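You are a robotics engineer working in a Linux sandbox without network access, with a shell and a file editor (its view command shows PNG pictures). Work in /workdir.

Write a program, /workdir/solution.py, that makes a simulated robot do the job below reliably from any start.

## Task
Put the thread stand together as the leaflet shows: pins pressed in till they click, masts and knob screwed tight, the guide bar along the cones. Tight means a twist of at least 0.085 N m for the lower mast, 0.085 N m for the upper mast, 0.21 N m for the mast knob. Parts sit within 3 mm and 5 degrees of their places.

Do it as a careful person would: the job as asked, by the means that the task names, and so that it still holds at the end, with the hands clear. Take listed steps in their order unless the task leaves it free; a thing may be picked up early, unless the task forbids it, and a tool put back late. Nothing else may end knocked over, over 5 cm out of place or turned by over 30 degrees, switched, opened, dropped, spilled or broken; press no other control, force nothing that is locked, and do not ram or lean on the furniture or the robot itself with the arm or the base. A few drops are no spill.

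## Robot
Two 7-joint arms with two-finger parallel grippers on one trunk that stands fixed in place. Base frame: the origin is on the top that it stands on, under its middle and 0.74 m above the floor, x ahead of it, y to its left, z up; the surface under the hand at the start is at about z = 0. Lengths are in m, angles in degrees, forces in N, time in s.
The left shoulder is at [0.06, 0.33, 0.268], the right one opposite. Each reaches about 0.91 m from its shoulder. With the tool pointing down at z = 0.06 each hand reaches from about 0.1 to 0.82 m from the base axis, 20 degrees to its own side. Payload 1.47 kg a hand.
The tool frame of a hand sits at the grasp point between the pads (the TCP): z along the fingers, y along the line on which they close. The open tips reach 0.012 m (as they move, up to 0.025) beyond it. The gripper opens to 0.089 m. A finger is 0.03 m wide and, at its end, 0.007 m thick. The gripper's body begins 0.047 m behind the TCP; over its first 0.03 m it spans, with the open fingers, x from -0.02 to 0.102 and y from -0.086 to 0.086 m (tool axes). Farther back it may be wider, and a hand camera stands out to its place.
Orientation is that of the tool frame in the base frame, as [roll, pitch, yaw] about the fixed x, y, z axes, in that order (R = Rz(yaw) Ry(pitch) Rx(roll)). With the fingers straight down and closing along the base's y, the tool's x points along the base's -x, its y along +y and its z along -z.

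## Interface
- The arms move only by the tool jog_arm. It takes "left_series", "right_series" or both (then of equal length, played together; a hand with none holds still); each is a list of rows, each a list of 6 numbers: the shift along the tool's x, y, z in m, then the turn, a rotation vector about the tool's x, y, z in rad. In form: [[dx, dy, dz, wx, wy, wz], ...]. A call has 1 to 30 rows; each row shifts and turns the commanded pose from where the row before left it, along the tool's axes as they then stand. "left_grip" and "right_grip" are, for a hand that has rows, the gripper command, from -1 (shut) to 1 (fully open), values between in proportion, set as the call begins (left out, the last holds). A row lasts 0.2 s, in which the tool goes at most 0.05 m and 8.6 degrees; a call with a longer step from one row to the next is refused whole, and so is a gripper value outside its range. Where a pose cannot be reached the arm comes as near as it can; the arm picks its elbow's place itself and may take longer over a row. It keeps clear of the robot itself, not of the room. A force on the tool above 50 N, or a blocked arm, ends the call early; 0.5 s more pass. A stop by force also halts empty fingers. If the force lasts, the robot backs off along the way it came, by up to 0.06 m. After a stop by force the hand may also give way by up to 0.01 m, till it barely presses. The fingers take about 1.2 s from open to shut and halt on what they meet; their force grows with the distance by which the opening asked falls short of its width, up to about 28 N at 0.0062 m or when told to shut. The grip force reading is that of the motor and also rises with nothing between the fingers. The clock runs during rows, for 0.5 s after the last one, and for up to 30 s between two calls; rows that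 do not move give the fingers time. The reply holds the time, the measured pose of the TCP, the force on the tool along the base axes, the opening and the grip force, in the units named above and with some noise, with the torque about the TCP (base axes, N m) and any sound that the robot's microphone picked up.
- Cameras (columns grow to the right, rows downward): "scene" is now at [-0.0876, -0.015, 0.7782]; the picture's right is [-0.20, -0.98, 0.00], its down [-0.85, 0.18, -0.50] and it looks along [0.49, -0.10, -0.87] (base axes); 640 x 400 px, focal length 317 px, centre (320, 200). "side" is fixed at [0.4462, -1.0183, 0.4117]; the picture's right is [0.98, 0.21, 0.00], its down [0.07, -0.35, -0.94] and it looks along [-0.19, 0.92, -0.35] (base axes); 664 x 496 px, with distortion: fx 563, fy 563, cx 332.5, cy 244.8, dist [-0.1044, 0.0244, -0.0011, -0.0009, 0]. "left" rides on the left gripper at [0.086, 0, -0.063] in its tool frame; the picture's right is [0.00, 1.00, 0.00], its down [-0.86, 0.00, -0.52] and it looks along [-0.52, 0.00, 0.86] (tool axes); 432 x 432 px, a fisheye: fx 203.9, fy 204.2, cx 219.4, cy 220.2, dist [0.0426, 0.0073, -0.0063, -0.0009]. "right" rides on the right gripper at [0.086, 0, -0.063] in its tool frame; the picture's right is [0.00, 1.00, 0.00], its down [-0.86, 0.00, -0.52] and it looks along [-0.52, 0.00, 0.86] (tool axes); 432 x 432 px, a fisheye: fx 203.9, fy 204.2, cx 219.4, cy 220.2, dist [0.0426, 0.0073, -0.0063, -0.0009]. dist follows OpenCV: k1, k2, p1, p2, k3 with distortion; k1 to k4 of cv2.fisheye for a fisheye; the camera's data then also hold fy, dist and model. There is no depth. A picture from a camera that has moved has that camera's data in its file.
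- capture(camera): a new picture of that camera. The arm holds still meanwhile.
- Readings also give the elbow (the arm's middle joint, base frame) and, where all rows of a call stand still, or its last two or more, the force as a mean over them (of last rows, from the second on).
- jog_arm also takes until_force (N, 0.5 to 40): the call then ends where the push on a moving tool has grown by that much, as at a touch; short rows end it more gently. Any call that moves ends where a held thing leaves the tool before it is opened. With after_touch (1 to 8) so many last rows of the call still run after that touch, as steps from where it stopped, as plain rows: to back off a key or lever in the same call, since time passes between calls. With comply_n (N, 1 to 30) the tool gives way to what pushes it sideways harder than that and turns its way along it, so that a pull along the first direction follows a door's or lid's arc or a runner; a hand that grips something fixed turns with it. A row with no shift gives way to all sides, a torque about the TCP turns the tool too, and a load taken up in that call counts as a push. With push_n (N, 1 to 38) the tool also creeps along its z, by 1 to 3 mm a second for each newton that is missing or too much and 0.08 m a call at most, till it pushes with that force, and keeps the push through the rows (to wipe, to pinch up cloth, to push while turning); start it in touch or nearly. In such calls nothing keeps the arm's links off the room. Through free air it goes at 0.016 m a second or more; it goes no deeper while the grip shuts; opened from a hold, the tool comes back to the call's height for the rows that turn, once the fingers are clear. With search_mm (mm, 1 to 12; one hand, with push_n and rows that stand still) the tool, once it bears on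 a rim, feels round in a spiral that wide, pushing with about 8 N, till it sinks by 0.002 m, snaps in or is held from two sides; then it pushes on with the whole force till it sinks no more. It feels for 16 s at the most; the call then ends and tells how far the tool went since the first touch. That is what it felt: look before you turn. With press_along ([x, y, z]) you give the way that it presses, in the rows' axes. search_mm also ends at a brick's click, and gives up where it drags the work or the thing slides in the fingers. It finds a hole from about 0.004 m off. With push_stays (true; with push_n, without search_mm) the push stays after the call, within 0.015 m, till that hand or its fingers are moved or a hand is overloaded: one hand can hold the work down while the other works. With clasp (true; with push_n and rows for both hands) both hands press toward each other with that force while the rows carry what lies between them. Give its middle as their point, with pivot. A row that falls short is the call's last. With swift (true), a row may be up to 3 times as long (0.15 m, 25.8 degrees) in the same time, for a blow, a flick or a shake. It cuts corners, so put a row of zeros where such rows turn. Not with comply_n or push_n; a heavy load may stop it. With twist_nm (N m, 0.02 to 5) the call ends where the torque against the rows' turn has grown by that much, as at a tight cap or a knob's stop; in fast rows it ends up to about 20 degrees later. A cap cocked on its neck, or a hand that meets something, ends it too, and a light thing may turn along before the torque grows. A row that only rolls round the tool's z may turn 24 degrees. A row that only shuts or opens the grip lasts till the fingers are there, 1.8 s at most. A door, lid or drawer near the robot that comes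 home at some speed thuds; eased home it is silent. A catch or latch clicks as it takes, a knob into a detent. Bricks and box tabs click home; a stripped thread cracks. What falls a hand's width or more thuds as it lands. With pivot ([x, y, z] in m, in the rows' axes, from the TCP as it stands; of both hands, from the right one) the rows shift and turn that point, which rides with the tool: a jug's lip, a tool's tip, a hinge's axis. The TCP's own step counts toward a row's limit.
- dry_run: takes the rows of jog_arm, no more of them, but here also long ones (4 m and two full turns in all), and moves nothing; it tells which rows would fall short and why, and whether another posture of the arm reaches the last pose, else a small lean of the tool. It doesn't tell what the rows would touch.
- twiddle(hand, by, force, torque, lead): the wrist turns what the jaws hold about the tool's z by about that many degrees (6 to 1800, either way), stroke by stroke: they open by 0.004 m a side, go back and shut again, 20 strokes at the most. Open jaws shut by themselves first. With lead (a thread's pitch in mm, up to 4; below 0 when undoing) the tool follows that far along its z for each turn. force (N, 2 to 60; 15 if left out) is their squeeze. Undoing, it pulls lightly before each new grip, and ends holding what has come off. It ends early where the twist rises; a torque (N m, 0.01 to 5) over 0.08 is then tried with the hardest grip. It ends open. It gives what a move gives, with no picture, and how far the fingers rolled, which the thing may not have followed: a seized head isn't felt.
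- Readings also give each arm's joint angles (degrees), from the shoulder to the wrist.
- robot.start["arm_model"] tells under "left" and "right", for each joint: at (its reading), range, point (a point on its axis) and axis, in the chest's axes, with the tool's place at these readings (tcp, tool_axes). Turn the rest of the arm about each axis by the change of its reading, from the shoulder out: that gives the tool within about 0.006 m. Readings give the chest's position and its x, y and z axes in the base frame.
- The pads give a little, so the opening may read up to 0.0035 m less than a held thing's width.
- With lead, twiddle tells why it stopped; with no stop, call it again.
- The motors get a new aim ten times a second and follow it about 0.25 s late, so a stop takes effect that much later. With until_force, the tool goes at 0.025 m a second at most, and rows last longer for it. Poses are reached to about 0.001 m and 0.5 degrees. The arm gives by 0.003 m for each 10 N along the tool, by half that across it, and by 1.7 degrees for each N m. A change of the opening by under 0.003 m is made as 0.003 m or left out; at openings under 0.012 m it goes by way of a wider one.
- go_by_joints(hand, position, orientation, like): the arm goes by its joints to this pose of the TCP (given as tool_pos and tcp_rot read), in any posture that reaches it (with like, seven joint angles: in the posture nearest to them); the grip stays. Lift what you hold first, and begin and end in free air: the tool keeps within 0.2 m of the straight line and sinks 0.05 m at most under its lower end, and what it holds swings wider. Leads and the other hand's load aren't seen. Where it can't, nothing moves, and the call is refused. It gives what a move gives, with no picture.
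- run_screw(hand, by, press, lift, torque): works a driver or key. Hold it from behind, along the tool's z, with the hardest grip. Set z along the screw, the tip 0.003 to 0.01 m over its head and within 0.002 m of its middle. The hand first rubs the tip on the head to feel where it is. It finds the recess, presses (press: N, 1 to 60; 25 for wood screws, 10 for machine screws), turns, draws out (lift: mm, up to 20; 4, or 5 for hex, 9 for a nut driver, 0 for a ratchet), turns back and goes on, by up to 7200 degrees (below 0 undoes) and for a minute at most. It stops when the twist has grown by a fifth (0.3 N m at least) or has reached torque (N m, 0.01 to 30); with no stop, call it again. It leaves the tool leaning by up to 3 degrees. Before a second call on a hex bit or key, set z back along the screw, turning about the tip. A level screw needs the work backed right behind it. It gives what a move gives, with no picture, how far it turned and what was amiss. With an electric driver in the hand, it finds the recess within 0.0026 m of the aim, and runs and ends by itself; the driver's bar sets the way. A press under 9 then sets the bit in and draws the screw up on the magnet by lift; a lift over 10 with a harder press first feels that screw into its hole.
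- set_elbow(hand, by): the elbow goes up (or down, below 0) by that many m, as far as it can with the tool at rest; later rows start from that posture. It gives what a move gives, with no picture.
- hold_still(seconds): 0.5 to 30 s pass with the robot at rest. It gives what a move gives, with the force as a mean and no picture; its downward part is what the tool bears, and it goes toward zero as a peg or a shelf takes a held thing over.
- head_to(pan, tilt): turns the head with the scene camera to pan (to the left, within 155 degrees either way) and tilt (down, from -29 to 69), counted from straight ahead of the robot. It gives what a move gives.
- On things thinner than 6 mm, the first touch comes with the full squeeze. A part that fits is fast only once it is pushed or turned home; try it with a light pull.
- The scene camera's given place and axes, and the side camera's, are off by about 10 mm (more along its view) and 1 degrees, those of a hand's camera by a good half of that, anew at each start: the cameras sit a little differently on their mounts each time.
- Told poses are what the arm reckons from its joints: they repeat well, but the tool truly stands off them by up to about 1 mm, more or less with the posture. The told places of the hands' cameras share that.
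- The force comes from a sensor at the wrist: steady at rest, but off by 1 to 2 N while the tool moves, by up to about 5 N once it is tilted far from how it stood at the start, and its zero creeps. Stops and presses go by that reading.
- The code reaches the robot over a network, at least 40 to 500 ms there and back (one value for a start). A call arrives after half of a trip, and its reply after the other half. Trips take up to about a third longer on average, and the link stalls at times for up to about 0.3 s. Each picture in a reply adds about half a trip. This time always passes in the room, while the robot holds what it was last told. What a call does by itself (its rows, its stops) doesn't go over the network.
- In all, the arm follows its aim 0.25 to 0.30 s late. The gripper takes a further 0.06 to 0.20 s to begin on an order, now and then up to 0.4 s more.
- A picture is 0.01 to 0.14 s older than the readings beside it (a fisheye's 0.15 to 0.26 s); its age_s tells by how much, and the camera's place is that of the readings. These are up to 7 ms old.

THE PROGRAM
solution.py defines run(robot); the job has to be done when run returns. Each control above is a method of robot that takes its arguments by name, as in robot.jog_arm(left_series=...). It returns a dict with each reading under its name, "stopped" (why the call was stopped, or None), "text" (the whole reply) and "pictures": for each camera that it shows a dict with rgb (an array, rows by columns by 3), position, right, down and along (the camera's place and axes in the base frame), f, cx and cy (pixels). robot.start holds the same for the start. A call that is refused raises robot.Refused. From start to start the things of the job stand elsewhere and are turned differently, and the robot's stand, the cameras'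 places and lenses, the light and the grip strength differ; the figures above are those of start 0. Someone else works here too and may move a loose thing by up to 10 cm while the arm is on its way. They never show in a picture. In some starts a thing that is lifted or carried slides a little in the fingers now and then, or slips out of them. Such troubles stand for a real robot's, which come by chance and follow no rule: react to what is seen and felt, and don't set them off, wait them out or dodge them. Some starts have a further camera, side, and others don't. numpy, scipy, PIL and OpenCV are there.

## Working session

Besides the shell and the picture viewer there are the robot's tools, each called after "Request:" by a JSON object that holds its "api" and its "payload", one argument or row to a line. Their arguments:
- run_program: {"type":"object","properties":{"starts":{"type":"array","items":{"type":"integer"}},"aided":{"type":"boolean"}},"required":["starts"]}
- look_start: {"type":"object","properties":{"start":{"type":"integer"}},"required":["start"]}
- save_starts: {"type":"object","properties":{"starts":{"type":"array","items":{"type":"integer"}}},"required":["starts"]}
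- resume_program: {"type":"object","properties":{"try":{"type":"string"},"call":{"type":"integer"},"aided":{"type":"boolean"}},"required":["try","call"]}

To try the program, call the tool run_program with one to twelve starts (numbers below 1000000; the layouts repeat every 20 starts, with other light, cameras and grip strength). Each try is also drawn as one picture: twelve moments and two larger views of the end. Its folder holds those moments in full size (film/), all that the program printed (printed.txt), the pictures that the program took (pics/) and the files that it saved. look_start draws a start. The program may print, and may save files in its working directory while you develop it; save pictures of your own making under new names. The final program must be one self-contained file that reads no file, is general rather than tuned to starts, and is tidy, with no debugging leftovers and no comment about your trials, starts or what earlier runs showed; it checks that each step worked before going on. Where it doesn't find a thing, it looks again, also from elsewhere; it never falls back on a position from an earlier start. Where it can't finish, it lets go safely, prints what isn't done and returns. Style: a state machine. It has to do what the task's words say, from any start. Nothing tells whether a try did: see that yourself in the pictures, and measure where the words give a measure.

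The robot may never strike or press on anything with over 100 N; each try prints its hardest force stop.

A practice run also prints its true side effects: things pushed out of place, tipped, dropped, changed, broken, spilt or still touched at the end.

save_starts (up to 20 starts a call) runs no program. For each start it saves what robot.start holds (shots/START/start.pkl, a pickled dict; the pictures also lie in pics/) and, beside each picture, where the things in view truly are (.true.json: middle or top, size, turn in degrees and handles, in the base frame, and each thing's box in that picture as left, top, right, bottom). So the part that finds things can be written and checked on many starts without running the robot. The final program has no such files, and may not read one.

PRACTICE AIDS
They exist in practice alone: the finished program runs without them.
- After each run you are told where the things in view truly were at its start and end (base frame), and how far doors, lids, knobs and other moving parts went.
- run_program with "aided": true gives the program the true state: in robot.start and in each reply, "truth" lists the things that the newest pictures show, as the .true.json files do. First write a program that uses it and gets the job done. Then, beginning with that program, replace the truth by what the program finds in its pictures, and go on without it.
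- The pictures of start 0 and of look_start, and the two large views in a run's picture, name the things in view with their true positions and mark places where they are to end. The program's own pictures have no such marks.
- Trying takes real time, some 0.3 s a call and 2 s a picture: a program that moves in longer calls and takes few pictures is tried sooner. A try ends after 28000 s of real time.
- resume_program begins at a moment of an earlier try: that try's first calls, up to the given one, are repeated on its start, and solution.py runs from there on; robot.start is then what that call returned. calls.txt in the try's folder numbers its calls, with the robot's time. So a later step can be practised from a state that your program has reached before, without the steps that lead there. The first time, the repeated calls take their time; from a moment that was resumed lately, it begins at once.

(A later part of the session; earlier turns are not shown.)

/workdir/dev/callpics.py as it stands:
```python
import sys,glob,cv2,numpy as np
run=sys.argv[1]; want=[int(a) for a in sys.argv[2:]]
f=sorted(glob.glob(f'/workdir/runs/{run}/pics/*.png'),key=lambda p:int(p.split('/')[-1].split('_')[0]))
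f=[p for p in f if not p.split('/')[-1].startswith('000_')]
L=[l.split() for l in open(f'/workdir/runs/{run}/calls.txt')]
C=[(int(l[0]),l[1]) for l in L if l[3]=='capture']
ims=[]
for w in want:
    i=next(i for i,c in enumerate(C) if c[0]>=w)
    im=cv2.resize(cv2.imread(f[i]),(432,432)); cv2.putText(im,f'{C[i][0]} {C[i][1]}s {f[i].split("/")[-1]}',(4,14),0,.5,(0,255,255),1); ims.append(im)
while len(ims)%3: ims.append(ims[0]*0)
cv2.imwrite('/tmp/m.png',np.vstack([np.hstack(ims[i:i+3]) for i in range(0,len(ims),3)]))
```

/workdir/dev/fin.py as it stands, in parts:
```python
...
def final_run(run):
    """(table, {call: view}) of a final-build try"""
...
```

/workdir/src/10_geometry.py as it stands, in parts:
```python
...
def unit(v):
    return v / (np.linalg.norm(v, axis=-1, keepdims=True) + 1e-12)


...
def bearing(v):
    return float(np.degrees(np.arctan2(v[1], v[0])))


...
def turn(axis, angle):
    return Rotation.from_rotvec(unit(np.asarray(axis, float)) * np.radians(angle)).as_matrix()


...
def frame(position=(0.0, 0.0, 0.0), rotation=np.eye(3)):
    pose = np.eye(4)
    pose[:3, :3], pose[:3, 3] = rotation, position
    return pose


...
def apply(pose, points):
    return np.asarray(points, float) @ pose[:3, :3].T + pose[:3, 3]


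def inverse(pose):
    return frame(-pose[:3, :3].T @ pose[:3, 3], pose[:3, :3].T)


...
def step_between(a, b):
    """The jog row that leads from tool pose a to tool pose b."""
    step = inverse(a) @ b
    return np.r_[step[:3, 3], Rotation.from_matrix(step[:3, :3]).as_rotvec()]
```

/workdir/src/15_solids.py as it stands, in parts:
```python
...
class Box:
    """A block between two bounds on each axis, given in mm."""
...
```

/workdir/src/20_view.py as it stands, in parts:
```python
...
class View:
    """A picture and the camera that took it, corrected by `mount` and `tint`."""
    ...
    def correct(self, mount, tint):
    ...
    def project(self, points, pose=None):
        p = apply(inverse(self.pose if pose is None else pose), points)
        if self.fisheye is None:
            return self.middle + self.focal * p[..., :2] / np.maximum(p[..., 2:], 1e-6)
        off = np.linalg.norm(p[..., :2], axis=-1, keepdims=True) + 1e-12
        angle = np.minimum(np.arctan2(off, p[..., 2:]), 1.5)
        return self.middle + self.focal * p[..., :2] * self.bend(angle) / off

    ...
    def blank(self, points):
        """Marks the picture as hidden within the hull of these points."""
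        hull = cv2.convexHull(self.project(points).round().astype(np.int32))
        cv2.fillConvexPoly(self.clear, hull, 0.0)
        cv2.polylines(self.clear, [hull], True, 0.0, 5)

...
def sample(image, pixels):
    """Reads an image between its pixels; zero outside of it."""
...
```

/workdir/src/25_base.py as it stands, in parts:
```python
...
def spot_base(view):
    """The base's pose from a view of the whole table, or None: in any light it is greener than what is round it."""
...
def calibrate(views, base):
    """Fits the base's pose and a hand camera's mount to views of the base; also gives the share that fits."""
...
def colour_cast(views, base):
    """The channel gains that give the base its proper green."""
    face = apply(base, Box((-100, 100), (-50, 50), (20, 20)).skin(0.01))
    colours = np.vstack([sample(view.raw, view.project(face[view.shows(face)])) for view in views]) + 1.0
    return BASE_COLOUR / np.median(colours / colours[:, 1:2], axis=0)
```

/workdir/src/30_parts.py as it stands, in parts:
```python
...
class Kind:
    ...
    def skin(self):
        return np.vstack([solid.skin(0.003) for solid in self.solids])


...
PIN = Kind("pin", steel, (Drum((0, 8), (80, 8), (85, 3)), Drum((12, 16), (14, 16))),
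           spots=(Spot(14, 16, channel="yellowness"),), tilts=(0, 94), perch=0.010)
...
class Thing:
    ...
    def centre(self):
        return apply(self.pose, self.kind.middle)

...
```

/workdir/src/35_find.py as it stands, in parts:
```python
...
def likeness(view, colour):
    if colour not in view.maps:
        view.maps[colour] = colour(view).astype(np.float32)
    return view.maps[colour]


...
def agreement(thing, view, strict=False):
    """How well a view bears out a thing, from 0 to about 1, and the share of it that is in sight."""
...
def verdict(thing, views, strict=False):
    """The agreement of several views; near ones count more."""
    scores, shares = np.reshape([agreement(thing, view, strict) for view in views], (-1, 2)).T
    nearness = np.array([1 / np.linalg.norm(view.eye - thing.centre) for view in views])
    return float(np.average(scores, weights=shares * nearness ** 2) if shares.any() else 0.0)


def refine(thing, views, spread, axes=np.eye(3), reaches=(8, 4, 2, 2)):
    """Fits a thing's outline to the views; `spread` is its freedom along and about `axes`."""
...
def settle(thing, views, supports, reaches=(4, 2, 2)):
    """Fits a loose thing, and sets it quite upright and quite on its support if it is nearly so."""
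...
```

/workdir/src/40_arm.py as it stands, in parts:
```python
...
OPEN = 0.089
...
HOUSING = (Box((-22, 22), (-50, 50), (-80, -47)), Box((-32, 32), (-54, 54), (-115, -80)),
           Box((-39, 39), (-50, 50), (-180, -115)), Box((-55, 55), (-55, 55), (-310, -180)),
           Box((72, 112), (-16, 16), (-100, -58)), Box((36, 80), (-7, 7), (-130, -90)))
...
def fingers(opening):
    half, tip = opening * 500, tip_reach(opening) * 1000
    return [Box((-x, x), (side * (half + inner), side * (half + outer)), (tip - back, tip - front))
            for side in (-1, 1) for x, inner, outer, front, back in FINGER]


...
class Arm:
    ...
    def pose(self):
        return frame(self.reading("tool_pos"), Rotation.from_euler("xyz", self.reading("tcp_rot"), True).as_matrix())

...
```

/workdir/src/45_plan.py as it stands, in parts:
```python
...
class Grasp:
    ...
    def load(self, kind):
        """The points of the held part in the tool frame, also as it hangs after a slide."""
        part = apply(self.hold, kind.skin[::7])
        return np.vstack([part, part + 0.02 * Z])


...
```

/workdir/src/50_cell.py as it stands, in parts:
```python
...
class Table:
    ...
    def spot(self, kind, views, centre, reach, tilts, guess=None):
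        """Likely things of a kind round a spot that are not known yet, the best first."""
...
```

```bash
cd /workdir; python3 - <<'E'
L=[l.split() for l in open('/workdir/runs/049_start236/calls.txt')]
p=0
s=''
for l in L:
    t=float(l[1]); d=t-p; p=t
    if int(l[0])<135: s+=f"{l[0]}:{l[3][0]}{d:.0f} "
print(s)
E
python3 dev/callpics.py 049_start236 38 41 50 53 56 59 66 74 80 86 95 110; cat src/35_find.py
```

```text
1:d0 2:j5 3:d0 4:j7 5:j2 6:c0 7:d0 8:j6 9:c0 10:d0 11:j4 12:c0 13:d0 14:j3 15:c0 16:d0 17:j4 18:c0 19:d1 20:j3 21:c0 22:d0 23:j4 24:c0 25:d0 26:j4 27:c0 28:d0 29:j3 30:c0 31:d0 32:j5 33:c0 34:d0 35:j5 36:g4 37:d0 38:j7 39:j1 40:c0 41:d0 42:j4 43:c0 44:d0 45:j3 46:c0 47:d0 48:j4 49:c0 50:d1 51:j3 52:c0 53:d0 54:j4 55:c0 56:d0 57:j4 58:c0 59:d0 60:j4 61:c0 62:d0 63:j5 64:c0 65:d30 66:j6 67:c0 68:j1 69:j4 70:j1 71:j2 72:d0 73:j3 74:c0 75:d0 76:j4 77:c0 78:d0 79:j4 80:c0 81:d8 82:j3 83:d1 84:j5 85:c0 86:j1 87:j4 88:j1 89:j2 90:d0 91:j3 92:c0 93:d0 94:j4 95:c0 96:d0 97:j4 98:c0 99:d8 100:j2 101:c0 102:d0 103:j4 104:c0 105:d0 106:j4 107:c0 108:d7 109:j3 110:c0 111:d0 112:j4 113:c0 114:d0 115:j4 116:c0 117:d8 118:j3 119:c0 120:d0 121:j4 122:c0 123:d0 124:j4 125:c0 126:d7 127:j3 128:c0 129:d0 130:j4 131:c0 132:d0 133:j4 134:c0 
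# ---------------------------------------------------------------- finding things

def likeness(view, colour):
    if colour not in view.maps:
        view.maps[colour] = colour(view).astype(np.float32)
    return view.maps[colour]


def patches(thing, view, coloured):
    """For each colour of a thing: where the view shows it, and which points of the outline bound it."""
    for colour, bounds in ((thing.colour, coloured), (thing.kind.trim_colour, ~coloured)):
        if colour and bounds.any():
            yield likeness(view, colour), bounds


def outline(thing, view):
    """The thing's visible edges in its own frame: points, tangents, and which bound its colour."""
    kind, eye = thing.kind, apply(inverse(thing.pose), view.eye)
    march = np.linspace(-0.06, 0.06, 81)
    edges = []
    for solid in kind.solids:
        points, tangents = rim(solid.corners, eye)
        rays = points[:, None] + march[:, None] * unit(eye - points)[:, None]
        free, coloured = np.ones(len(points), bool), np.full(len(points), solid in kind.body)
        for other in set(kind.solids) - {solid}:
            alike = solid in kind.body and other in kind.body
            free &= other.distance(rays[:, alike | (march >= 0)]).min(axis=1) > 2e-4
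            if kind.trim_colour:  # the other colour may cover what lies just within the edge
                within = 0.003 * unit(solid.corners.mean(axis=0) - points)
                coloured ^= other.distance(rays[:, march > 0.004] + within[:, None]).min(axis=1) < 0
        edges.append((points[free], tangents[free], coloured[free]))
    return tuple(map(np.concatenate, zip(*edges)))


def facing_spots(thing, view):
    """For each spot that faces the camera: the image in which it stands out, and its rim."""
    eye = apply(inverse(thing.pose), view.eye)
    for spot in thing.kind.spots:
        disc = Drum((spot.z, spot.width)).corners + flat(spot.at) / 1000
        if spot.side * unit(eye - disc[0])[2] > 0.4:
            yield -getattr(view, spot.channel), *rim(disc, eye)


def snugness(thing, view, points, tangents, strength):
    """How exactly the edges follow an outline once that is shifted and swollen a little."""
    edge = trace(view, view.colours, thing.pose, points, tangents, 3, 1e-6)
    offsets, moves, snug = edge.misfit(thing.pose), np.c_[edge.outward, np.ones(len(points))], 1.0
    for _ in range(2):
        pull = moves.T * strength * snug
        move = np.linalg.solve(pull @ moves + 0.075 * len(points) * np.eye(3), pull @ offsets)
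        snug = np.exp(-((offsets - moves @ move) / 0.65) ** 2)
    return snug


def agreement(thing, view, strict=False):
    """How well a view bears out a thing, from 0 to about 1, and the share of it that is in sight."""
    def across(image, points, tangents, reach):
        pixels, outward = normals(view, apply(thing.pose, points), tangents @ thing.pose[:3, :3].T)
        seen = sample(view.clear, pixels + 3 * outward) * sample(view.clear, pixels - 3 * outward) > 0.99
        sideways = outward[:, ::-1] * [1, -1]
        return [sample(image, pixels + step) for step in
                (-reach * outward, reach * outward, -reach * sideways, reach * sideways)] + [seen]

    kind = thing.kind
    points, tangents, coloured = outline(thing, view)
    inner, outer, before, behind, seen = across(view.colours, points, tangents, 1.5)
    if seen.mean() < (0.3 if strict else 0.08) or not (kind.trim_colour or (seen & coloured).any()):
        return 0.0, 0.0
    change = np.linalg.norm(inner - outer, axis=1) - np.linalg.norm(before - behind, axis=1)
    edges, weight = ramp(change / (inner[:, 2] + outer[:, 2] + 1.0), 0.0, 0.12) * seen, seen * 1.0
    if strict:
        edges *= snugness(thing, view, points, tangents, edges)
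    if kind.thin:  # its ends tell a rod from any other straight edge
        flank = (np.abs(tangents[:, 2]) > 0.9) & (np.abs(np.hypot(*points[:, :2].T) - kind.girth / 2) < 0.001)
        weight[flank] /= 4
    marks = [np.average(edges, weights=weight)]
    depth = max(2.2, 0.09 * view.focal[0] * min(kind.girth, 0.03) / np.linalg.norm(view.eye - thing.centre))
    for image, bounds in patches(thing, view, coloured):
        inner, outer = across(image, points, tangents, depth)[:2]
        if (seen & bounds).any():
            marks.append(0.02 + 0.98 * np.average(inner * (1.0 - 0.7 * outer), weights=weight * bounds))
    spots = [across(*spot, 1.5) for spot in facing_spots(thing, view)]
    spots = [ramp(inner - outer, 0.0, 0.1)[shown].mean() for inner, outer, _, _, shown in spots if shown.any()]
    factor = 0.6 + 0.52 * np.mean(spots) if spots else 1.0
    return float(factor * np.prod(marks) ** (1 / len(marks))), float(seen.mean())


def verdict(thing, views, strict=False):
    """The agreement of several views; near ones count more."""
    scores, shares = np.reshape([agreement(thing, view, strict) for view in views], (-1, 2)).T
    nearness = np.array([1 / np.linalg.norm(view.eye - thing.centre) for view in views])
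    return float(np.average(scores, weights=shares * nearness ** 2) if shares.any() else 0.0)


def refine(thing, views, spread, axes=np.eye(3), reaches=(8, 4, 2, 2)):
    """Fits a thing's outline to the views; `spread` is its freedom along and about `axes`."""
    start, centre = thing.pose, thing.centre
    about = frame(centre, axes)
    spread = np.r_[spread[:3], np.radians(spread[3:]), 1.0] + 1e-6
    guess = np.zeros(7)
    thing = Thing(thing.kind, start, views=tuple(views))

    def posed(v):
        return about @ twisted(v[:6]) @ inverse(about) @ start

    for reach in reaches:
        traces = []
        for view in (view for view in views if view.shows(apply(thing.pose, thing.kind.corners)).any()):
            points, tangents, coloured = outline(thing, view)
            if reach > 4:
                traces += [trace(view, image, thing.pose, points[bounds], tangents[bounds], reach, 0.2)
                           for image, bounds in patches(thing, view, coloured)]
            else:
                traces.append(trace(view, view.colours, thing.pose, points, tangents, reach, 5.0))
                traces += [trace(view, image, thing.pose, *edge, reach, 0.05)
                           for image, *edge in facing_spots(thing, view)]
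        if not traces:
            break
        guess = solve(lambda v: np.concatenate([t.misfit(posed(v), swell=v[6]) for t in traces]) * min(1, 3 / reach),
                      guess, spread)
        thing.pose = posed(guess)
    thing.score = verdict(thing, views)
    return thing


def hunches(kind, views, centre, reach, rotations, level, cell):
    """Rough poses round a spot of the table at which the views show a patch of the kind's colour."""
    grid = np.stack(np.meshgrid(*[np.arange(c - reach, c + reach, cell) for c in centre[:2]], [0.0]), -1)[:, :, 0]
    colours = list(filter(None, (Thing(kind, frame(rotation=rotations[0])).colour, kind.trim_colour)))
    images = [np.max([likeness(view, colour) for colour in colours], axis=0) for view in views]
    layers, found = {}, []

    def layer(offset):
        z = round(offset[2] / 0.01)
        if z not in layers:
            total, weight = 0.0, 1.0
            for view, image in zip(views, images):
                pixels = view.project(grid + Z * z * 0.01)
                share = sample(view.clear, pixels) / np.sum((grid - view.eye) ** 2, axis=-1)
                total, weight = total + share * sample(image, pixels), weight + share
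            layers[z] = (total / weight).astype(np.float32)
        return cv2.warpAffine(layers[z], np.c_[np.eye(2), -offset[:2] / cell], grid.shape[1::-1])

    body = np.vstack([solid.corners for solid in (kind.solids if kind.trim_colour else kind.body)])
    for rotation in rotations:
        pose = frame(-rotation @ kind.middle, rotation)
        pose[2, 3] += level - Thing(kind, pose).bottom
        corners = apply(pose, body)
        points, tangents = rim(corners, 10 * Z, kind.size / 60)
        outward = np.cross(Z, tangents)
        core = np.linspace(body.min(axis=0), body.max(axis=0), 12)[1:-1] * (Z if kind.round else X + Z)
        inner = np.vstack([points[::2] - 0.004 * outward[::2], apply(pose, core)])
        outer = points + 0.007 * outward
        votes = np.mean([layer(p) for p in inner], axis=0) - np.mean([layer(p) for p in outer], axis=0)
        peaks = (votes == cv2.dilate(votes, np.ones((7, 7)))) & (votes > 0.08)
        found += [Thing(kind, shifted(pose, p), float(vote)) for p, vote in zip(grid[peaks], votes[peaks])]
    return sorted(found, key=lambda thing: -thing.score)


def distinct(things, distance, angle=181.0):
    """Drops things that nearly repeat a better one."""
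    kept = []
    for thing in sorted(things, key=lambda t: -t.score):
        if not any(gap(thing.centre, other.centre) < distance
                   and between(thing.pose[:3, 2], other.pose[:3, 2]) < angle for other in kept):
            kept.append(thing)
    return kept


def settle(thing, views, supports, reaches=(4, 2, 2)):
    """Fits a loose thing, and sets it quite upright and quite on its support if it is nearly so."""
    kind = thing.kind
    if kind.round:
        give = 1.0 if kind.thin and thing.tilt < 30 else 12.0
        thing = refine(thing, views, [0.006, 0.006, 0.005, give, give, 10.0], reaches=reaches)
    else:
        roll, pitch = (0.0, 2.0) if thing.tilt < 9 else (3.0, 8.0)
        thing = refine(thing, views, [0.008, 0.006, 0.005, roll, pitch, 10.0], thing.pose[:3, :3], reaches)
    rotation, upright = thing.pose[:3, :3], thing.tilt < (1.5 if not kind.round else 5.0 if kind.size > 0.03 else 9.0)
    if upright:
        rotation = swing(rotation[:, 2], Z) @ rotation
    pose = frame(thing.centre, rotation) @ frame(-kind.middle)
    lifts = [sunk(apply(pose, kind.skin), supports, margin) for margin in (0.002, -0.002)]
    lift = min(lifts + [kind.perch - pose[2, 3]] * (upright and kind.perch > 0), key=abs)
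    if abs(lift) < 0.004 or upright and -0.0065 < lift < 0.012 or kind is BAR_ON_EDGE:
        spin = 0.0 if upright and kind.round else 3.0
        thing = refine(Thing(kind, shifted(pose, lift * Z)), views, [0.003, 0.003, 0, 0, 0, spin], reaches=(2, 2))
    odd = min(abs(thing.tilt - tilt) for tilt in kind.tilts) > 20
    doubt = 0.02 * (thing.tilt > 25) + 0.06 * odd + ramp(lift, 0.004, 0.05) + 0.08 * ramp(-lift, 0.004, 0.01)
    doubt += 0.2 * (kind is BAR_ON_EDGE)  # without its holes in sight, it looks like any pale edge
    thing.score = verdict(thing, views, strict=True) - doubt
    return thing


def lengthwise(thing, views):
    """The best pose of a long thing when it is slid along itself or turned end for end."""
    kind = thing.kind
    along, flips = (Z, (0, 180)) if kind.round else (X, (0,))
    guesses = [Thing(kind, thing.pose @ frame(kind.middle + along * slide, turn(X, flip)) @ frame(-kind.middle))
               for slide, flip in itertools.product(np.linspace(-0.4, 0.4, 25) * kind.size, flips)]
    return max(guesses, key=lambda guess: verdict(guess, views, strict=True))


def search(kind, views, centre, reach, level, tilts, free):
    """Rough poses of things of a kind round a spot, the likeliest first; `free` tells where one could be."""
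    for tilt in tilts:
        yaws = range(0, 360 if tilt else 180, 6 if kind.thin or not kind.round else 15)
        rotations = [turn(Z, yaw) @ turn(Y, tilt) for yaw in ([0] if kind.round and tilt % 180 == 0 else yaws)]
        rough = hunches(kind, views, centre, reach, rotations, level, 0.002 if kind.thin and not tilt else 0.004)
        yield from distinct(list(filter(free, rough[:400])), 0.012 if kind.thin else 0.02, 40)[:16 if kind.thin else 9]


def spot_flat(kind, views, centre, reach, rotations):
    """The likeliest place of a big thing on the table, or None."""
    rough = distinct(hunches(kind, views, centre, reach, rotations, kind.corners[:, 2].min(), kind.size / 32), 0.02)
    fitted = [refine(thing, views, [0.015, 0.015, 0, 0, 0, 4], reaches=(12, 8, 5, 3)) for thing in rough[:8]]
    return max((thing for thing in fitted if thing.score > 0.5), key=lambda thing: thing.score, default=None)


def turns(pose, most, tilt=0):
    """Rotations that differ from a pose's by up to `most` about the vertical."""
    return [pose[:3, :3] @ turn(Z, yaw) @ turn(X, tilt) for yaw in range(-most, most + 1, 5)]


def in_fingers(expected, tool, view):
    """A held thing as the hand camera shows it, for it may have slid or, if it is long, swung."""
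    ways = (tool[:3, 2], -Z)[:1 + (between(tool[:3, 2], -Z) > 5)]
    poses = [shifted(expected.pose, way * length) for way in ways for length in np.arange(-0.004, 0.04, 0.002)]
    if not expected.kind.round:
        poses += [turned_about(tool @ frame(0.018 * Z), Y, angle) @ expected.pose for angle in range(-30, 31)]
    slipped = max((Thing(expected.kind, pose) for pose in poses),
                  key=lambda thing: verdict(thing, [view]) - 3 * np.linalg.norm(thing.centre - expected.centre))
    kept, slipped = (refine(thing, [view], [0.0015, 0.0003, 0.003, 0.2, 1.5, 0.2], tool[:3, :3], (3, 2, 2))
                     for thing in (expected, slipped))
    return max(kept, slipped,
               key=lambda thing: thing.score + verdict(thing, [view], strict=True) + 0.15 * (thing is kept))
```

View /tmp/m.png

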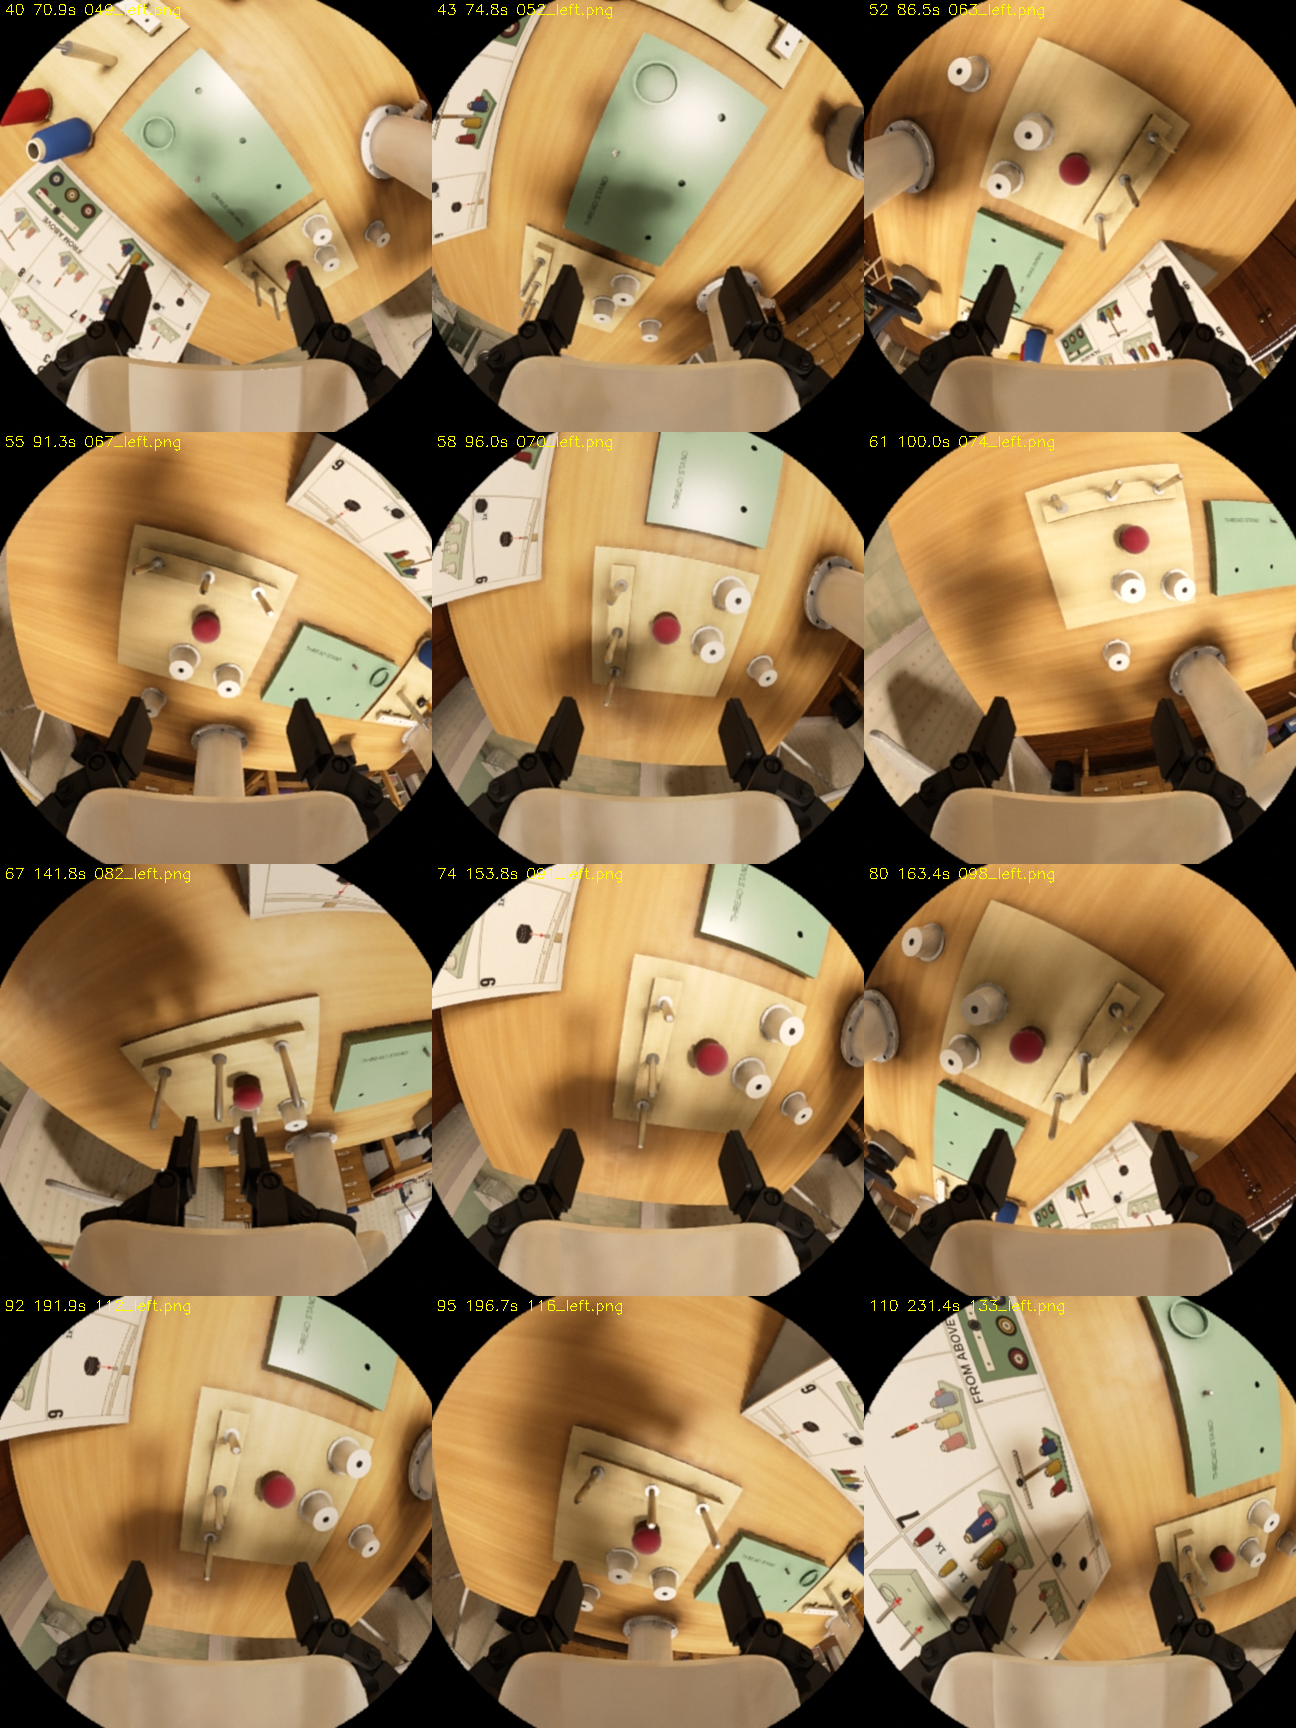

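View /workdir/runs/049_start234/film.png

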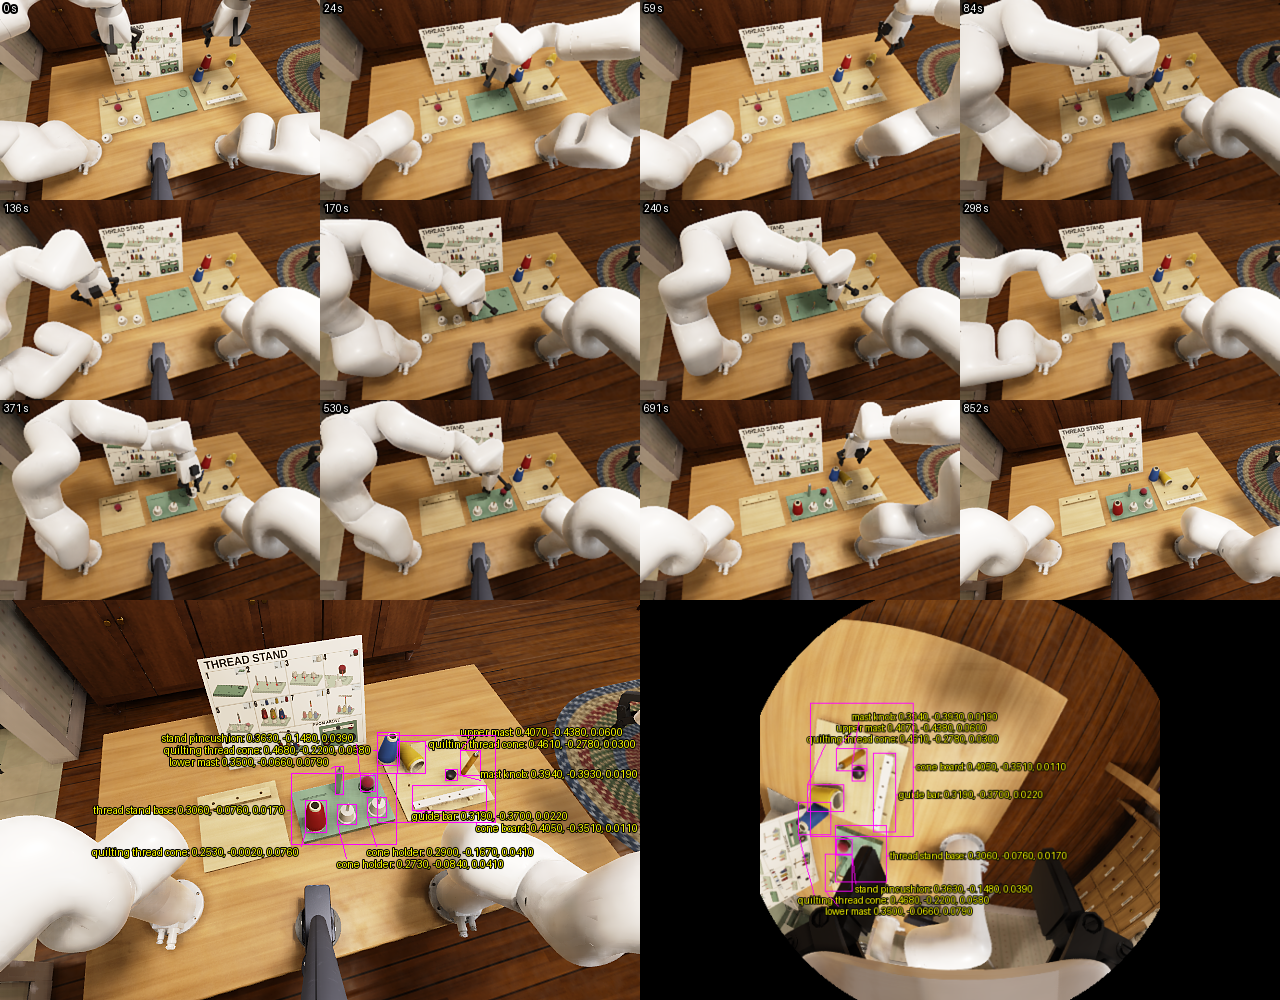

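```bash
cd /workdir; cat > /tmp/t.py <<'E'
exec(open('dev/fin.py').read())
tb,V,T=final_run('049_start236')
print('boards',[(b.centre.round(3),round(b.score,2)) for b in tb.boards])
pins=[Thing(PIN,frame(np.r_[t['centre'][:2],0.0105])) for t in T if t['name']=='cone pin']
for calls in ([52,55,58,61,64],[74,77,80]):
    vs=[V[c] for c in calls]
    for p in pins:
        s=settle(p,vs,tb.supports)
        print(calls,p.pose[:3,3].round(3),'->',s.pose[:3,3].round(4),round(s.score,2),'plain',round(verdict(s,vs),2),[round(agreement(s,v,True)[0],2) for v in vs])
        for v in vs[:3]:
            px=v.project(apply(s.pose,np.outer(np.linspace(.025,.075,8),Z))); side=px+np.array([[0,-1],[1,0]])@unit(px[-1]-px[0])*9
            print('      y',sample(v.yellowness,px).mean().round(2),'bg',sample(v.yellowness,side).mean().round(2),'steel',sample(likeness(v,steel),px).mean().round(2),sample(likeness(v,steel),side).mean().round(2),'col',sample(v.colours,px).mean(0).round(2),sample(v.colours,side).mean(0).round(2))
    print('spot',[(t.pose[:3,3].round(4),round(t.score,2)) for t in tb.spot(PIN,vs,apply(tb.base,(0.3,-0.03,0)),0.3,(0,))])
print('tint',colour_cast([V[c] for c in (40,43,46,49)],tb.base))
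E
timeout 40 python3 /tmp/t.py; sed -n 1,62p src/30_parts.py; sed -n '/^def colour_cast/,/^$/p' src/25_base.py; sed -n '/def correct/,/def project/p' src/20_view.py; sed -n '/^def set_downs/,/^$/p' src/45_plan.py; cat dev/wedge.py | head -40
```

```text
boards [(array([0.34, 0.39, 0.  ]), 0.81), (array([ 0.23, -0.16,  0.  ]), 0.61)]
[52, 55, 58, 61, 64] [0.42 0.44 0.01] -> [0.43 0.44 0.01] 0.6 plain 0.68 [0.53, 0.61, 0.43, 0.76, 0.67]
      y 0.5 bg 0.54 steel 0.27 0.56 col [24.21 36.07 44.14] [23.6  33.56 38.59]
      y 0.5 bg 0.52 steel 0.64 0.15 col [25.28 33.4  41.89] [24.73 37.31 43.99]
      y 0.45 bg 0.54 steel 0.58 0.07 col [26.27 34.23 47.43] [30.13 36.17 42.76]
[52, 55, 58, 61, 64] [0.41 0.38 0.01] -> [0.41 0.38 0.01] 0.71 plain 0.78 [0.75, 0.89, 0.47, 0.78, 0.51]
      y 0.48 bg 0.31 steel 1.0 0.06 col [27.53 36.1  46.08] [23.32 53.77 97.27]
      y 0.46 bg 0.39 steel 1.0 0.11 col [30.97 38.26 51.94] [26.91 43.69 67.03]
      y 0.38 bg 0.46 steel 0.17 0.24 col [25.8  44.67 68.81] [24.77 38.95 52.49]
[52, 55, 58, 61, 64] [0.4  0.31 0.01] -> [0.4  0.31 0.01] 0.64 plain 0.72 [0.78, 0.59, 0.69, 0.59, 0.44]
      y 0.34 bg 0.31 steel 0.95 0.3 col [29.25 41.76 72.43] [ 22.01  56.45 106.37]
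      y 0.42 bg 0.18 steel 1.0 0.0 col [32.7  44.31 64.48] [ 11.41  38.05 111.94]
      y 0.34 bg 0.34 steel 0.78 0.51 col [25.49 44.55 76.52] [24.47 47.14 79.37]
spot [(array([0.41, 0.38, 0.01]), np.float64(0.71)), (array([0.4 , 0.31, 0.01]), np.float64(0.64)), (array([0.43, 0.44, 0.01]), np.float64(0.59))]
[74, 77, 80] [0.42 0.44 0.01] -> [0.42 0.44 0.01] 0.56 plain 0.65 [0.36, 0.67, 0.6]
      y 0.42 bg 0.48 steel 0.32 0.4 col [26.13 39.81 56.61] [29.82 34.43 44.81]
      y 0.58 bg 0.46 steel 0.92 0.04 col [27.43 35.55 39.68] [25.99 39.95 52.8 ]
      y 0.47 bg 0.54 steel 0.55 0.57 col [23.56 32.54 43.35] [23.41 34.85 40.14]
[74, 77, 80] [0.41 0.38 0.01] -> [0.41 0.38 0.01] 0.6 plain 0.73 [0.49, 0.62, 0.7]
      y 0.34 bg 0.35 steel 0.1 0.17 col [27.66 47.7  80.77] [27.38 48.02 78.59]
      y 0.52 bg 0.31 steel 1.0 0.25 col [30.04 40.34 48.94] [22.01 43.83 80.95]
      y 0.48 bg 0.3 steel 1.0 0.0 col [24.31 33.3  42.27] [20.46 52.83 98.6 ]
[74, 77, 80] [0.4  0.31 0.01] -> [0.4  0.31 0.01] 0.64 plain 0.77 [0.61, 0.64, 0.71]
      y 0.31 bg 0.29 steel 0.92 0.53 col [30.04 44.26 82.87] [20.33 45.33 88.16]
      y 0.45 bg 0.17 steel 1.0 0.13 col [32.   44.68 60.91] [ 10.68  36.2  108.58]
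      y 0.43 bg 0.36 steel 1.0 0.02 col [30.04 43.25 60.56] [ 26.76  61.89 100.5 ]
spot [(array([0.4 , 0.31, 0.01]), np.float64(0.65)), (array([0.41, 0.38, 0.01]), np.float64(0.6)), (array([0.42, 0.44, 0.01]), np.float64(0.56))]
tint [0.96 1.   1.04]
# ---------------------------------------------------------------- the parts and their looks

def ramp(value, none, full):
    return np.clip((value - none) / (full - none), 0.0, 1.0)


def white(view):
    return (ramp(view.yellowness, 0.28, 0.14) * ramp(view.warmth, -0.09, -0.04) * ramp(view.warmth, 0.35, 0.25)
            * ramp(view.light, 4.1, 4.6))


def steel(view):
    """Steel that stands mirrors the table, only duller or greyer."""
    duller = view.usual(view.light, 61, 40.0) - view.light
    greyer = view.usual(view.yellowness, 61, 200.0) - view.yellowness
    plain = ramp(view.yellowness, 0.85, 0.65) * ramp(view.yellowness, -0.2, -0.1) * ramp(view.warmth, 0.55, 0.4)
    over_base = ramp(view.usual(view.warmth, 81, 100.0), -0.02, -0.07) * ramp(view.warmth, -0.06, 0.0)
    stands_out = np.max([ramp(duller, 0.02, 0.2), ramp(greyer, 0.04, 0.16), over_base], axis=0)
    return stands_out * plain * ramp(duller, 1.7, 1.2)


def grey(view):
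    """Steel that lies mirrors the ceiling."""
    return (ramp(view.yellowness - 0.8 * view.warmth, 0.2, 0.1) * ramp(view.yellowness, -0.2, -0.1)
            * ramp(view.warmth, 0.35, 0.2))


def dark(view):
    return ramp(view.usual(view.light, 121, 40.0) - view.light, 0.25, 0.7)


def black(view):
    return dark(view) * ramp(view.yellowness, 0.5, 0.3) * ramp(np.abs(view.warmth - 0.12), 0.35, 0.2)


def brown(view):
    return dark(view) * ramp(view.warmth, 0.3, 0.48) * ramp(view.warmth - view.yellowness, 0.7, 0.35)


def crimson(view):
    return ramp(view.warmth - view.yellowness, 0.1, 0.55) * ramp(view.warmth, 1.9, 1.5)


def green(view):
    return ramp(view.warmth, 0.06, -0.04) * ramp(view.yellowness, 0.0, 0.06)


def pale(view):
    return ramp(view.usual(view.warmth, 201, 300.0) - view.warmth, -0.06, 0.06) * ramp(view.warmth, -0.08, -0.04)


def red(view):
    return ramp(view.warmth, 0.6, 1.2) * ramp(view.yellowness, -0.1, -0.02)


def yellow(view):
    return ramp(view.yellowness - 3 * view.warmth, 0.05, 0.35) * ramp(view.yellowness, 0.5, 0.8)


def blue(view):
    return ramp(view.yellowness, -0.05, -0.3) * ramp(view.warmth, 0.05, -0.1)

def colour_cast(views, base):
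    """The channel gains that give the base its proper green."""
    face = apply(base, Box((-100, 100), (-50, 50), (20, 20)).skin(0.01))
    colours = np.vstack([sample(view.raw, view.project(face[view.shows(face)])) for view in views]) + 1.0
    return BASE_COLOUR / np.median(colours / colours[:, 1:2], axis=0)
    def correct(self, mount, tint):
        self.pose = self.told @ mount
        self.eye = self.pose[:3, 3]
        rgb = (self.raw * tint).astype(np.float32)
        rgb = np.where(self.raw > 250, rgb.max(axis=2, keepdims=True), rgb)  # what is burnt out stays white
        rgb = cv2.GaussianBlur(rgb, (0, 0), 0.7)
        red, green, blue = np.log(rgb + 6.0).transpose(2, 0, 1)
        self.warmth, self.yellowness, self.light = red - green, green - blue, (red + green) / 2
        self.colours = rgb @ np.array([[1, 0, 0.2], [-1, 1, 0.2], [0, -1, 0.1]], np.float32)
        self.maps = {}

    def bend(self, angle):
        return angle * np.polyval([*self.fisheye[::-1], 1.0], angle ** 2)

    def project(self, points, pose=None):
def set_downs(grasp, kind, spot):
    """(tilt, tool pose) for the ways to stand or lay a held part on a level spot."""
    lean = np.degrees(np.arctan2(-grasp.hold[0, 2], -grasp.hold[2, 2]))
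    lying = [side * kind.lies_at for side in (-1, 1) if kind.round]
    for tilt in [0] * (kind is not PIN) + lying:
        slant = wrap(lean + tilt)
        for yaw in range(0, 360, 30) if abs(slant) < 66 else ():
            pose = frame(rotation=turn(Z, yaw) @ turn(Y, slant) @ DOWN)
            part = Thing(kind, pose @ grasp.hold)
            lowest = min(part.bottom, apply(pose, gripper_points(grasp.opening))[:, 2].min() - 0.001)
            if part.bottom - lowest < 0.006 * (tilt != 0 or kind is BAR) + 1e-6:
                yield abs(tilt), shifted(pose, spot - flat(part.centre) - Z * lowest)

import sys,os
os.environ['OMP_NUM_THREADS']='1'; os.environ['OPENBLAS_NUM_THREADS']='1'
__name__='x'
exec(open('/workdir/dev/plans.py').read())
def wedged(run,ndone,seed):
    R=pickle.load(open(f'/workdir/runs/{run}/rec.pkl','rb')); rng=np.random.default_rng(seed+100*int(run.split('start')[1]))
    calls=[k for k,c in R['ck'].items() if sum(c['done'])==ndone and c['state']=='next']
    job,_=restore(run,call=calls[0]); T=job.table; kind=job.step.kind; src=job.part.centre; job.forget_part()
    obs=T.obstacles(); seat=apply(T.base,job.step.place)
    def hit(pts,level):
        for s in T.supports:
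            c=s.kind.corners.max(axis=0); l=apply(inverse(s.pose),pts)
            if np.any(np.all(np.abs(l[:,:2])<c[:2],axis=1)&(pts[:,2]<c[2]-.0005)): return True
        return min(float(o.distance(pts).min()) for o in obs)<.0002
    while True:
        p=flat(src+(seat-src)*rng.uniform(0,1))+flat(rng.normal(0,.04,3)); th=Thing(kind,frame(p,turn(Z,rng.uniform(0,360))@turn(Y,kind.lies_at))); pts=apply(th.pose,kind.skin[::3])
        g=ground(pts,T.supports); th=Thing(kind,shifted(th.pose,sunk(pts,T.supports)*Z)); pts=apply(th.pose,kind.skin[::3])
        if np.ptp(g)>0 or hit(pts,0): continue
        s=rng.choice([-1,1]); M=turned_about(frame(apply(th.pose,[0,0,.13 if kind is PIN else 2])),Z,s*(.4 if kind is PIN else .03))
        for k in range(150):
            nx=M@th.pose; pts=apply(nx,kind.skin[::3])
            if hit(pts,0): job.note_part(th); return job
            if ground(pts,T.supports).min()<g[0]: break
            th=Thing(kind,nx)
def solve(job):
    T=job.table; kind=job.step.kind; L=Lessons(); s=''
    for k in range(4):
        pl=Planner(T,job.step,job.part,L); pl.offer_grasps()
        try: c,plan=pl.best()
        except Setback: return s+'NONE'
        s+=('S' if plan.to_seat else 'd')+'e'*bool(plan.grasp.by_end)+'n'*bool(plan.grasp.opening-plan.grasp.width<.012)
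        if plan.to_seat: return s
        th=Thing(kind,plan.place@plan.grasp.hold); job.note_part(Thing(kind,shifted(th.pose,sunk(apply(th.pose,kind.skin),T.supports)*Z))); L.set_downs+=1
    return s+'LOOP'
if len(sys.argv)>2:
    for run in sys.argv[2:]:
        t=time.time(); print(run[-2:],' '.join('%d.%d:%s'%(n,k,solve(wedged(run,n,k))) for n,k in eval(sys.argv[1])),'%.0fs'%(time.time()-t),flush=True)
```

```bash
cd /workdir; cat > /tmp/t.py <<'E'
exec(open('dev/load.py').read())
from PIL import Image
np.set_printoptions(precision=4,suppress=True)
run='049_start236'
f=sorted(glob.glob(f'/workdir/runs/{run}/pics/*.png'),key=lambda p:int(p.split('/')[-1].split('_')[0]))
f=[p for p in f if not p.split('/')[-1].startswith('000_')]
C=[int(l.split()[0]) for l in open(f'/workdir/runs/{run}/calls.txt') if l.split()[3]=='capture']
cam=frame([.086,0,-.063],Rotation.from_matrix(np.column_stack([[0,1,0],[-.855,0,-.518],[-.518,0,.855]])).as_matrix())
V={}
for c,p in list(zip(C,f))[:24]:
    d=json.load(open(p[:-3]+'json')); d['rgb']=np.array(Image.open(p).convert('RGB')); v=View(d); v.cam=p.split('_')[-1][:-4]
    if v.cam!='scene':
        v.tool=v.told@inverse(cam)
        for box in fingers(OPEN)+[HOUSING[0],Box((-22,22),(-70,70),(-80,-50))]: v.blank(apply(v.tool,box.skin(0.02)))
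    V[c]=v
sh=lambda b:(b[:3,3],round(bearing(b[:3,0]),1))
base=spot_base(V[6]); print('overview',sh(base))
for side in ('right','left'):
    mine=[v for v in V.values() if v.cam==side]
    B,m,share=calibrate(mine[:4],frame([.259,.134,0],turn(Z,77))); print(side,'from truth',sh(B),step_between(np.eye(4),m),share)
    for v in mine: v.correct(np.eye(4),1.0)
    base,m,share=calibrate(mine[:4],base); t=colour_cast(mine[:4],base); print(side,sh(base),step_between(np.eye(4),m),share,t)
    for v in mine: v.correct(m,t)
print('tools',V[67].tool[:3,3],V[85].tool[:3,3])
vs=[V[c] for c in (74,77,80)]
for xy in ((.425,.44),(.41,.377),(.396,.313)):
    p=Thing(PIN,frame([*xy,.0105])); r=refine(p,vs,[.006,.006,.005,1,1,10],reaches=(4,2,2)); print(r.pose[:3,3],verdict(r,vs,True),settle(p,vs,[]).pose[:3,3])
E
timeout 40 python3 /tmp/t.py; sed -n '/^def calibrate/,/^$/p' src/25_base.py;  sed -n '/^def calibrate/,$p' src/25_base.py | head -50; sed -n 66,72p runs/049_start236/calls.txt; sed -n 64,74p runs/049_start242/calls.txt
```

```text
overview (array([0.2595, 0.1386, 0.    ]), 77.2)
right from truth (array([0.2591, 0.1337, 0.    ]), 76.9) [-0.0078 -0.0019 -0.004  -0.0034  0.0086  0.0032] 0.9142857142857143
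right (array([0.2591, 0.1337, 0.    ]), 76.9) [-0.0077 -0.0019 -0.004  -0.0034  0.0085  0.0032] 0.9104761904761904 [0.976  1.     1.0031]
left from truth (array([0.2591, 0.1342, 0.    ]), 77.1) [ 0.0003 -0.0026 -0.0126 -0.0019 -0.0059 -0.0029] 0.8949416342412452
left (array([0.2591, 0.1342, 0.    ]), 77.1) [ 0.0003 -0.0026 -0.0126 -0.0018 -0.0059 -0.0029] 0.896887159533074 [0.9601 1.     1.0438]
tools [0.4406 0.3579 0.1414] [0.4407 0.3596 0.14  ]
[0.425  0.4404 0.0119] 0.6139918694471573 [0.4249 0.4406 0.01  ]
[0.4103 0.3769 0.012 ] 0.6854910937331903 [0.4102 0.3769 0.01  ]
[0.3956 0.3134 0.0107] 0.6783456033989189 [0.3956 0.3133 0.01  ]
def calibrate(views, base):
    """Fits the base's pose and a hand camera's mount to views of the base; also gives the share that fits."""
    spread = [0.03, 0.03, 0.1] + [0.01] * 3 + [0.02] * 3 + [1.0]
    guess, start = np.zeros(10), base

def calibrate(views, base):
    """Fits the base's pose and a hand camera's mount to views of the base; also gives the share that fits."""
    spread = [0.03, 0.03, 0.1] + [0.01] * 3 + [0.02] * 3 + [1.0]
    guess, start = np.zeros(10), base

    def poses(v):
        return start @ twisted([v[0], v[1], 0, 0, 0, v[2]]), twisted(v[3:9])

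    for reach, holes in ((40, False), (20, False), (10, False), (5, False), (3, True), (2, True)):
        if holes and reach == 3:
            half_turn = frame(rotation=turn(Z, 180))
            sharp = [sum(trace_holes(v, pose, 2).weight.sum() for v in views) for pose in (base, base @ half_turn)]
            start = base = base @ half_turn if sharp[1] > sharp[0] else base
            guess[:3] = 0.0
        sides = [trace_sides(view, base, reach) for view in views]
        bores = [trace_holes(view, base, reach) for view in views if holes]

        def misfit(v):
            pose, mount = poses(v)
            return np.concatenate([t.misfit(pose, t.view.told @ mount, v[9]) for t in sides]
                                  + [t.misfit(pose, t.view.told @ mount) for t in bores]) * min(1.0, 3.0 / reach)

        guess = solve(misfit, guess, spread)
        base, mount = poses(guess)
        for view in views:
            view.correct(mount, 1.0)
    errors = misfit(guess)
    return base, mount, float(np.mean(np.abs(errors[errors != 0]) < 1.0))


def colour_cast(views, base):
    """The channel gains that give the base its proper green."""
    face = apply(base, Box((-100, 100), (-50, 50), (20, 20)).skin(0.01))
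    colours = np.vstack([sample(view.raw, view.project(face[view.shows(face)])) for view in views]) + 1.0
    return BASE_COLOUR / np.median(colours / colours[:, 1:2], axis=0)
66 141.6 s jog_arm
67 141.8 s capture
68 143.1 s jog_arm
69 147.5 s jog_arm
70 148.5 s jog_arm
71 150.2 s jog_arm
72 150.4 s dry_run
64 92.6 s dry_run
65 97.2 s jog_arm
66 97.2 s capture
67 127.3 s dry_run
68 132.9 s jog_arm
69 133.0 s capture
70 134.1 s jog_arm
71 138.5 s jog_arm
72 139.9 s jog_arm
73 141.9 s jog_arm
74 145.3 s jog_arm
```

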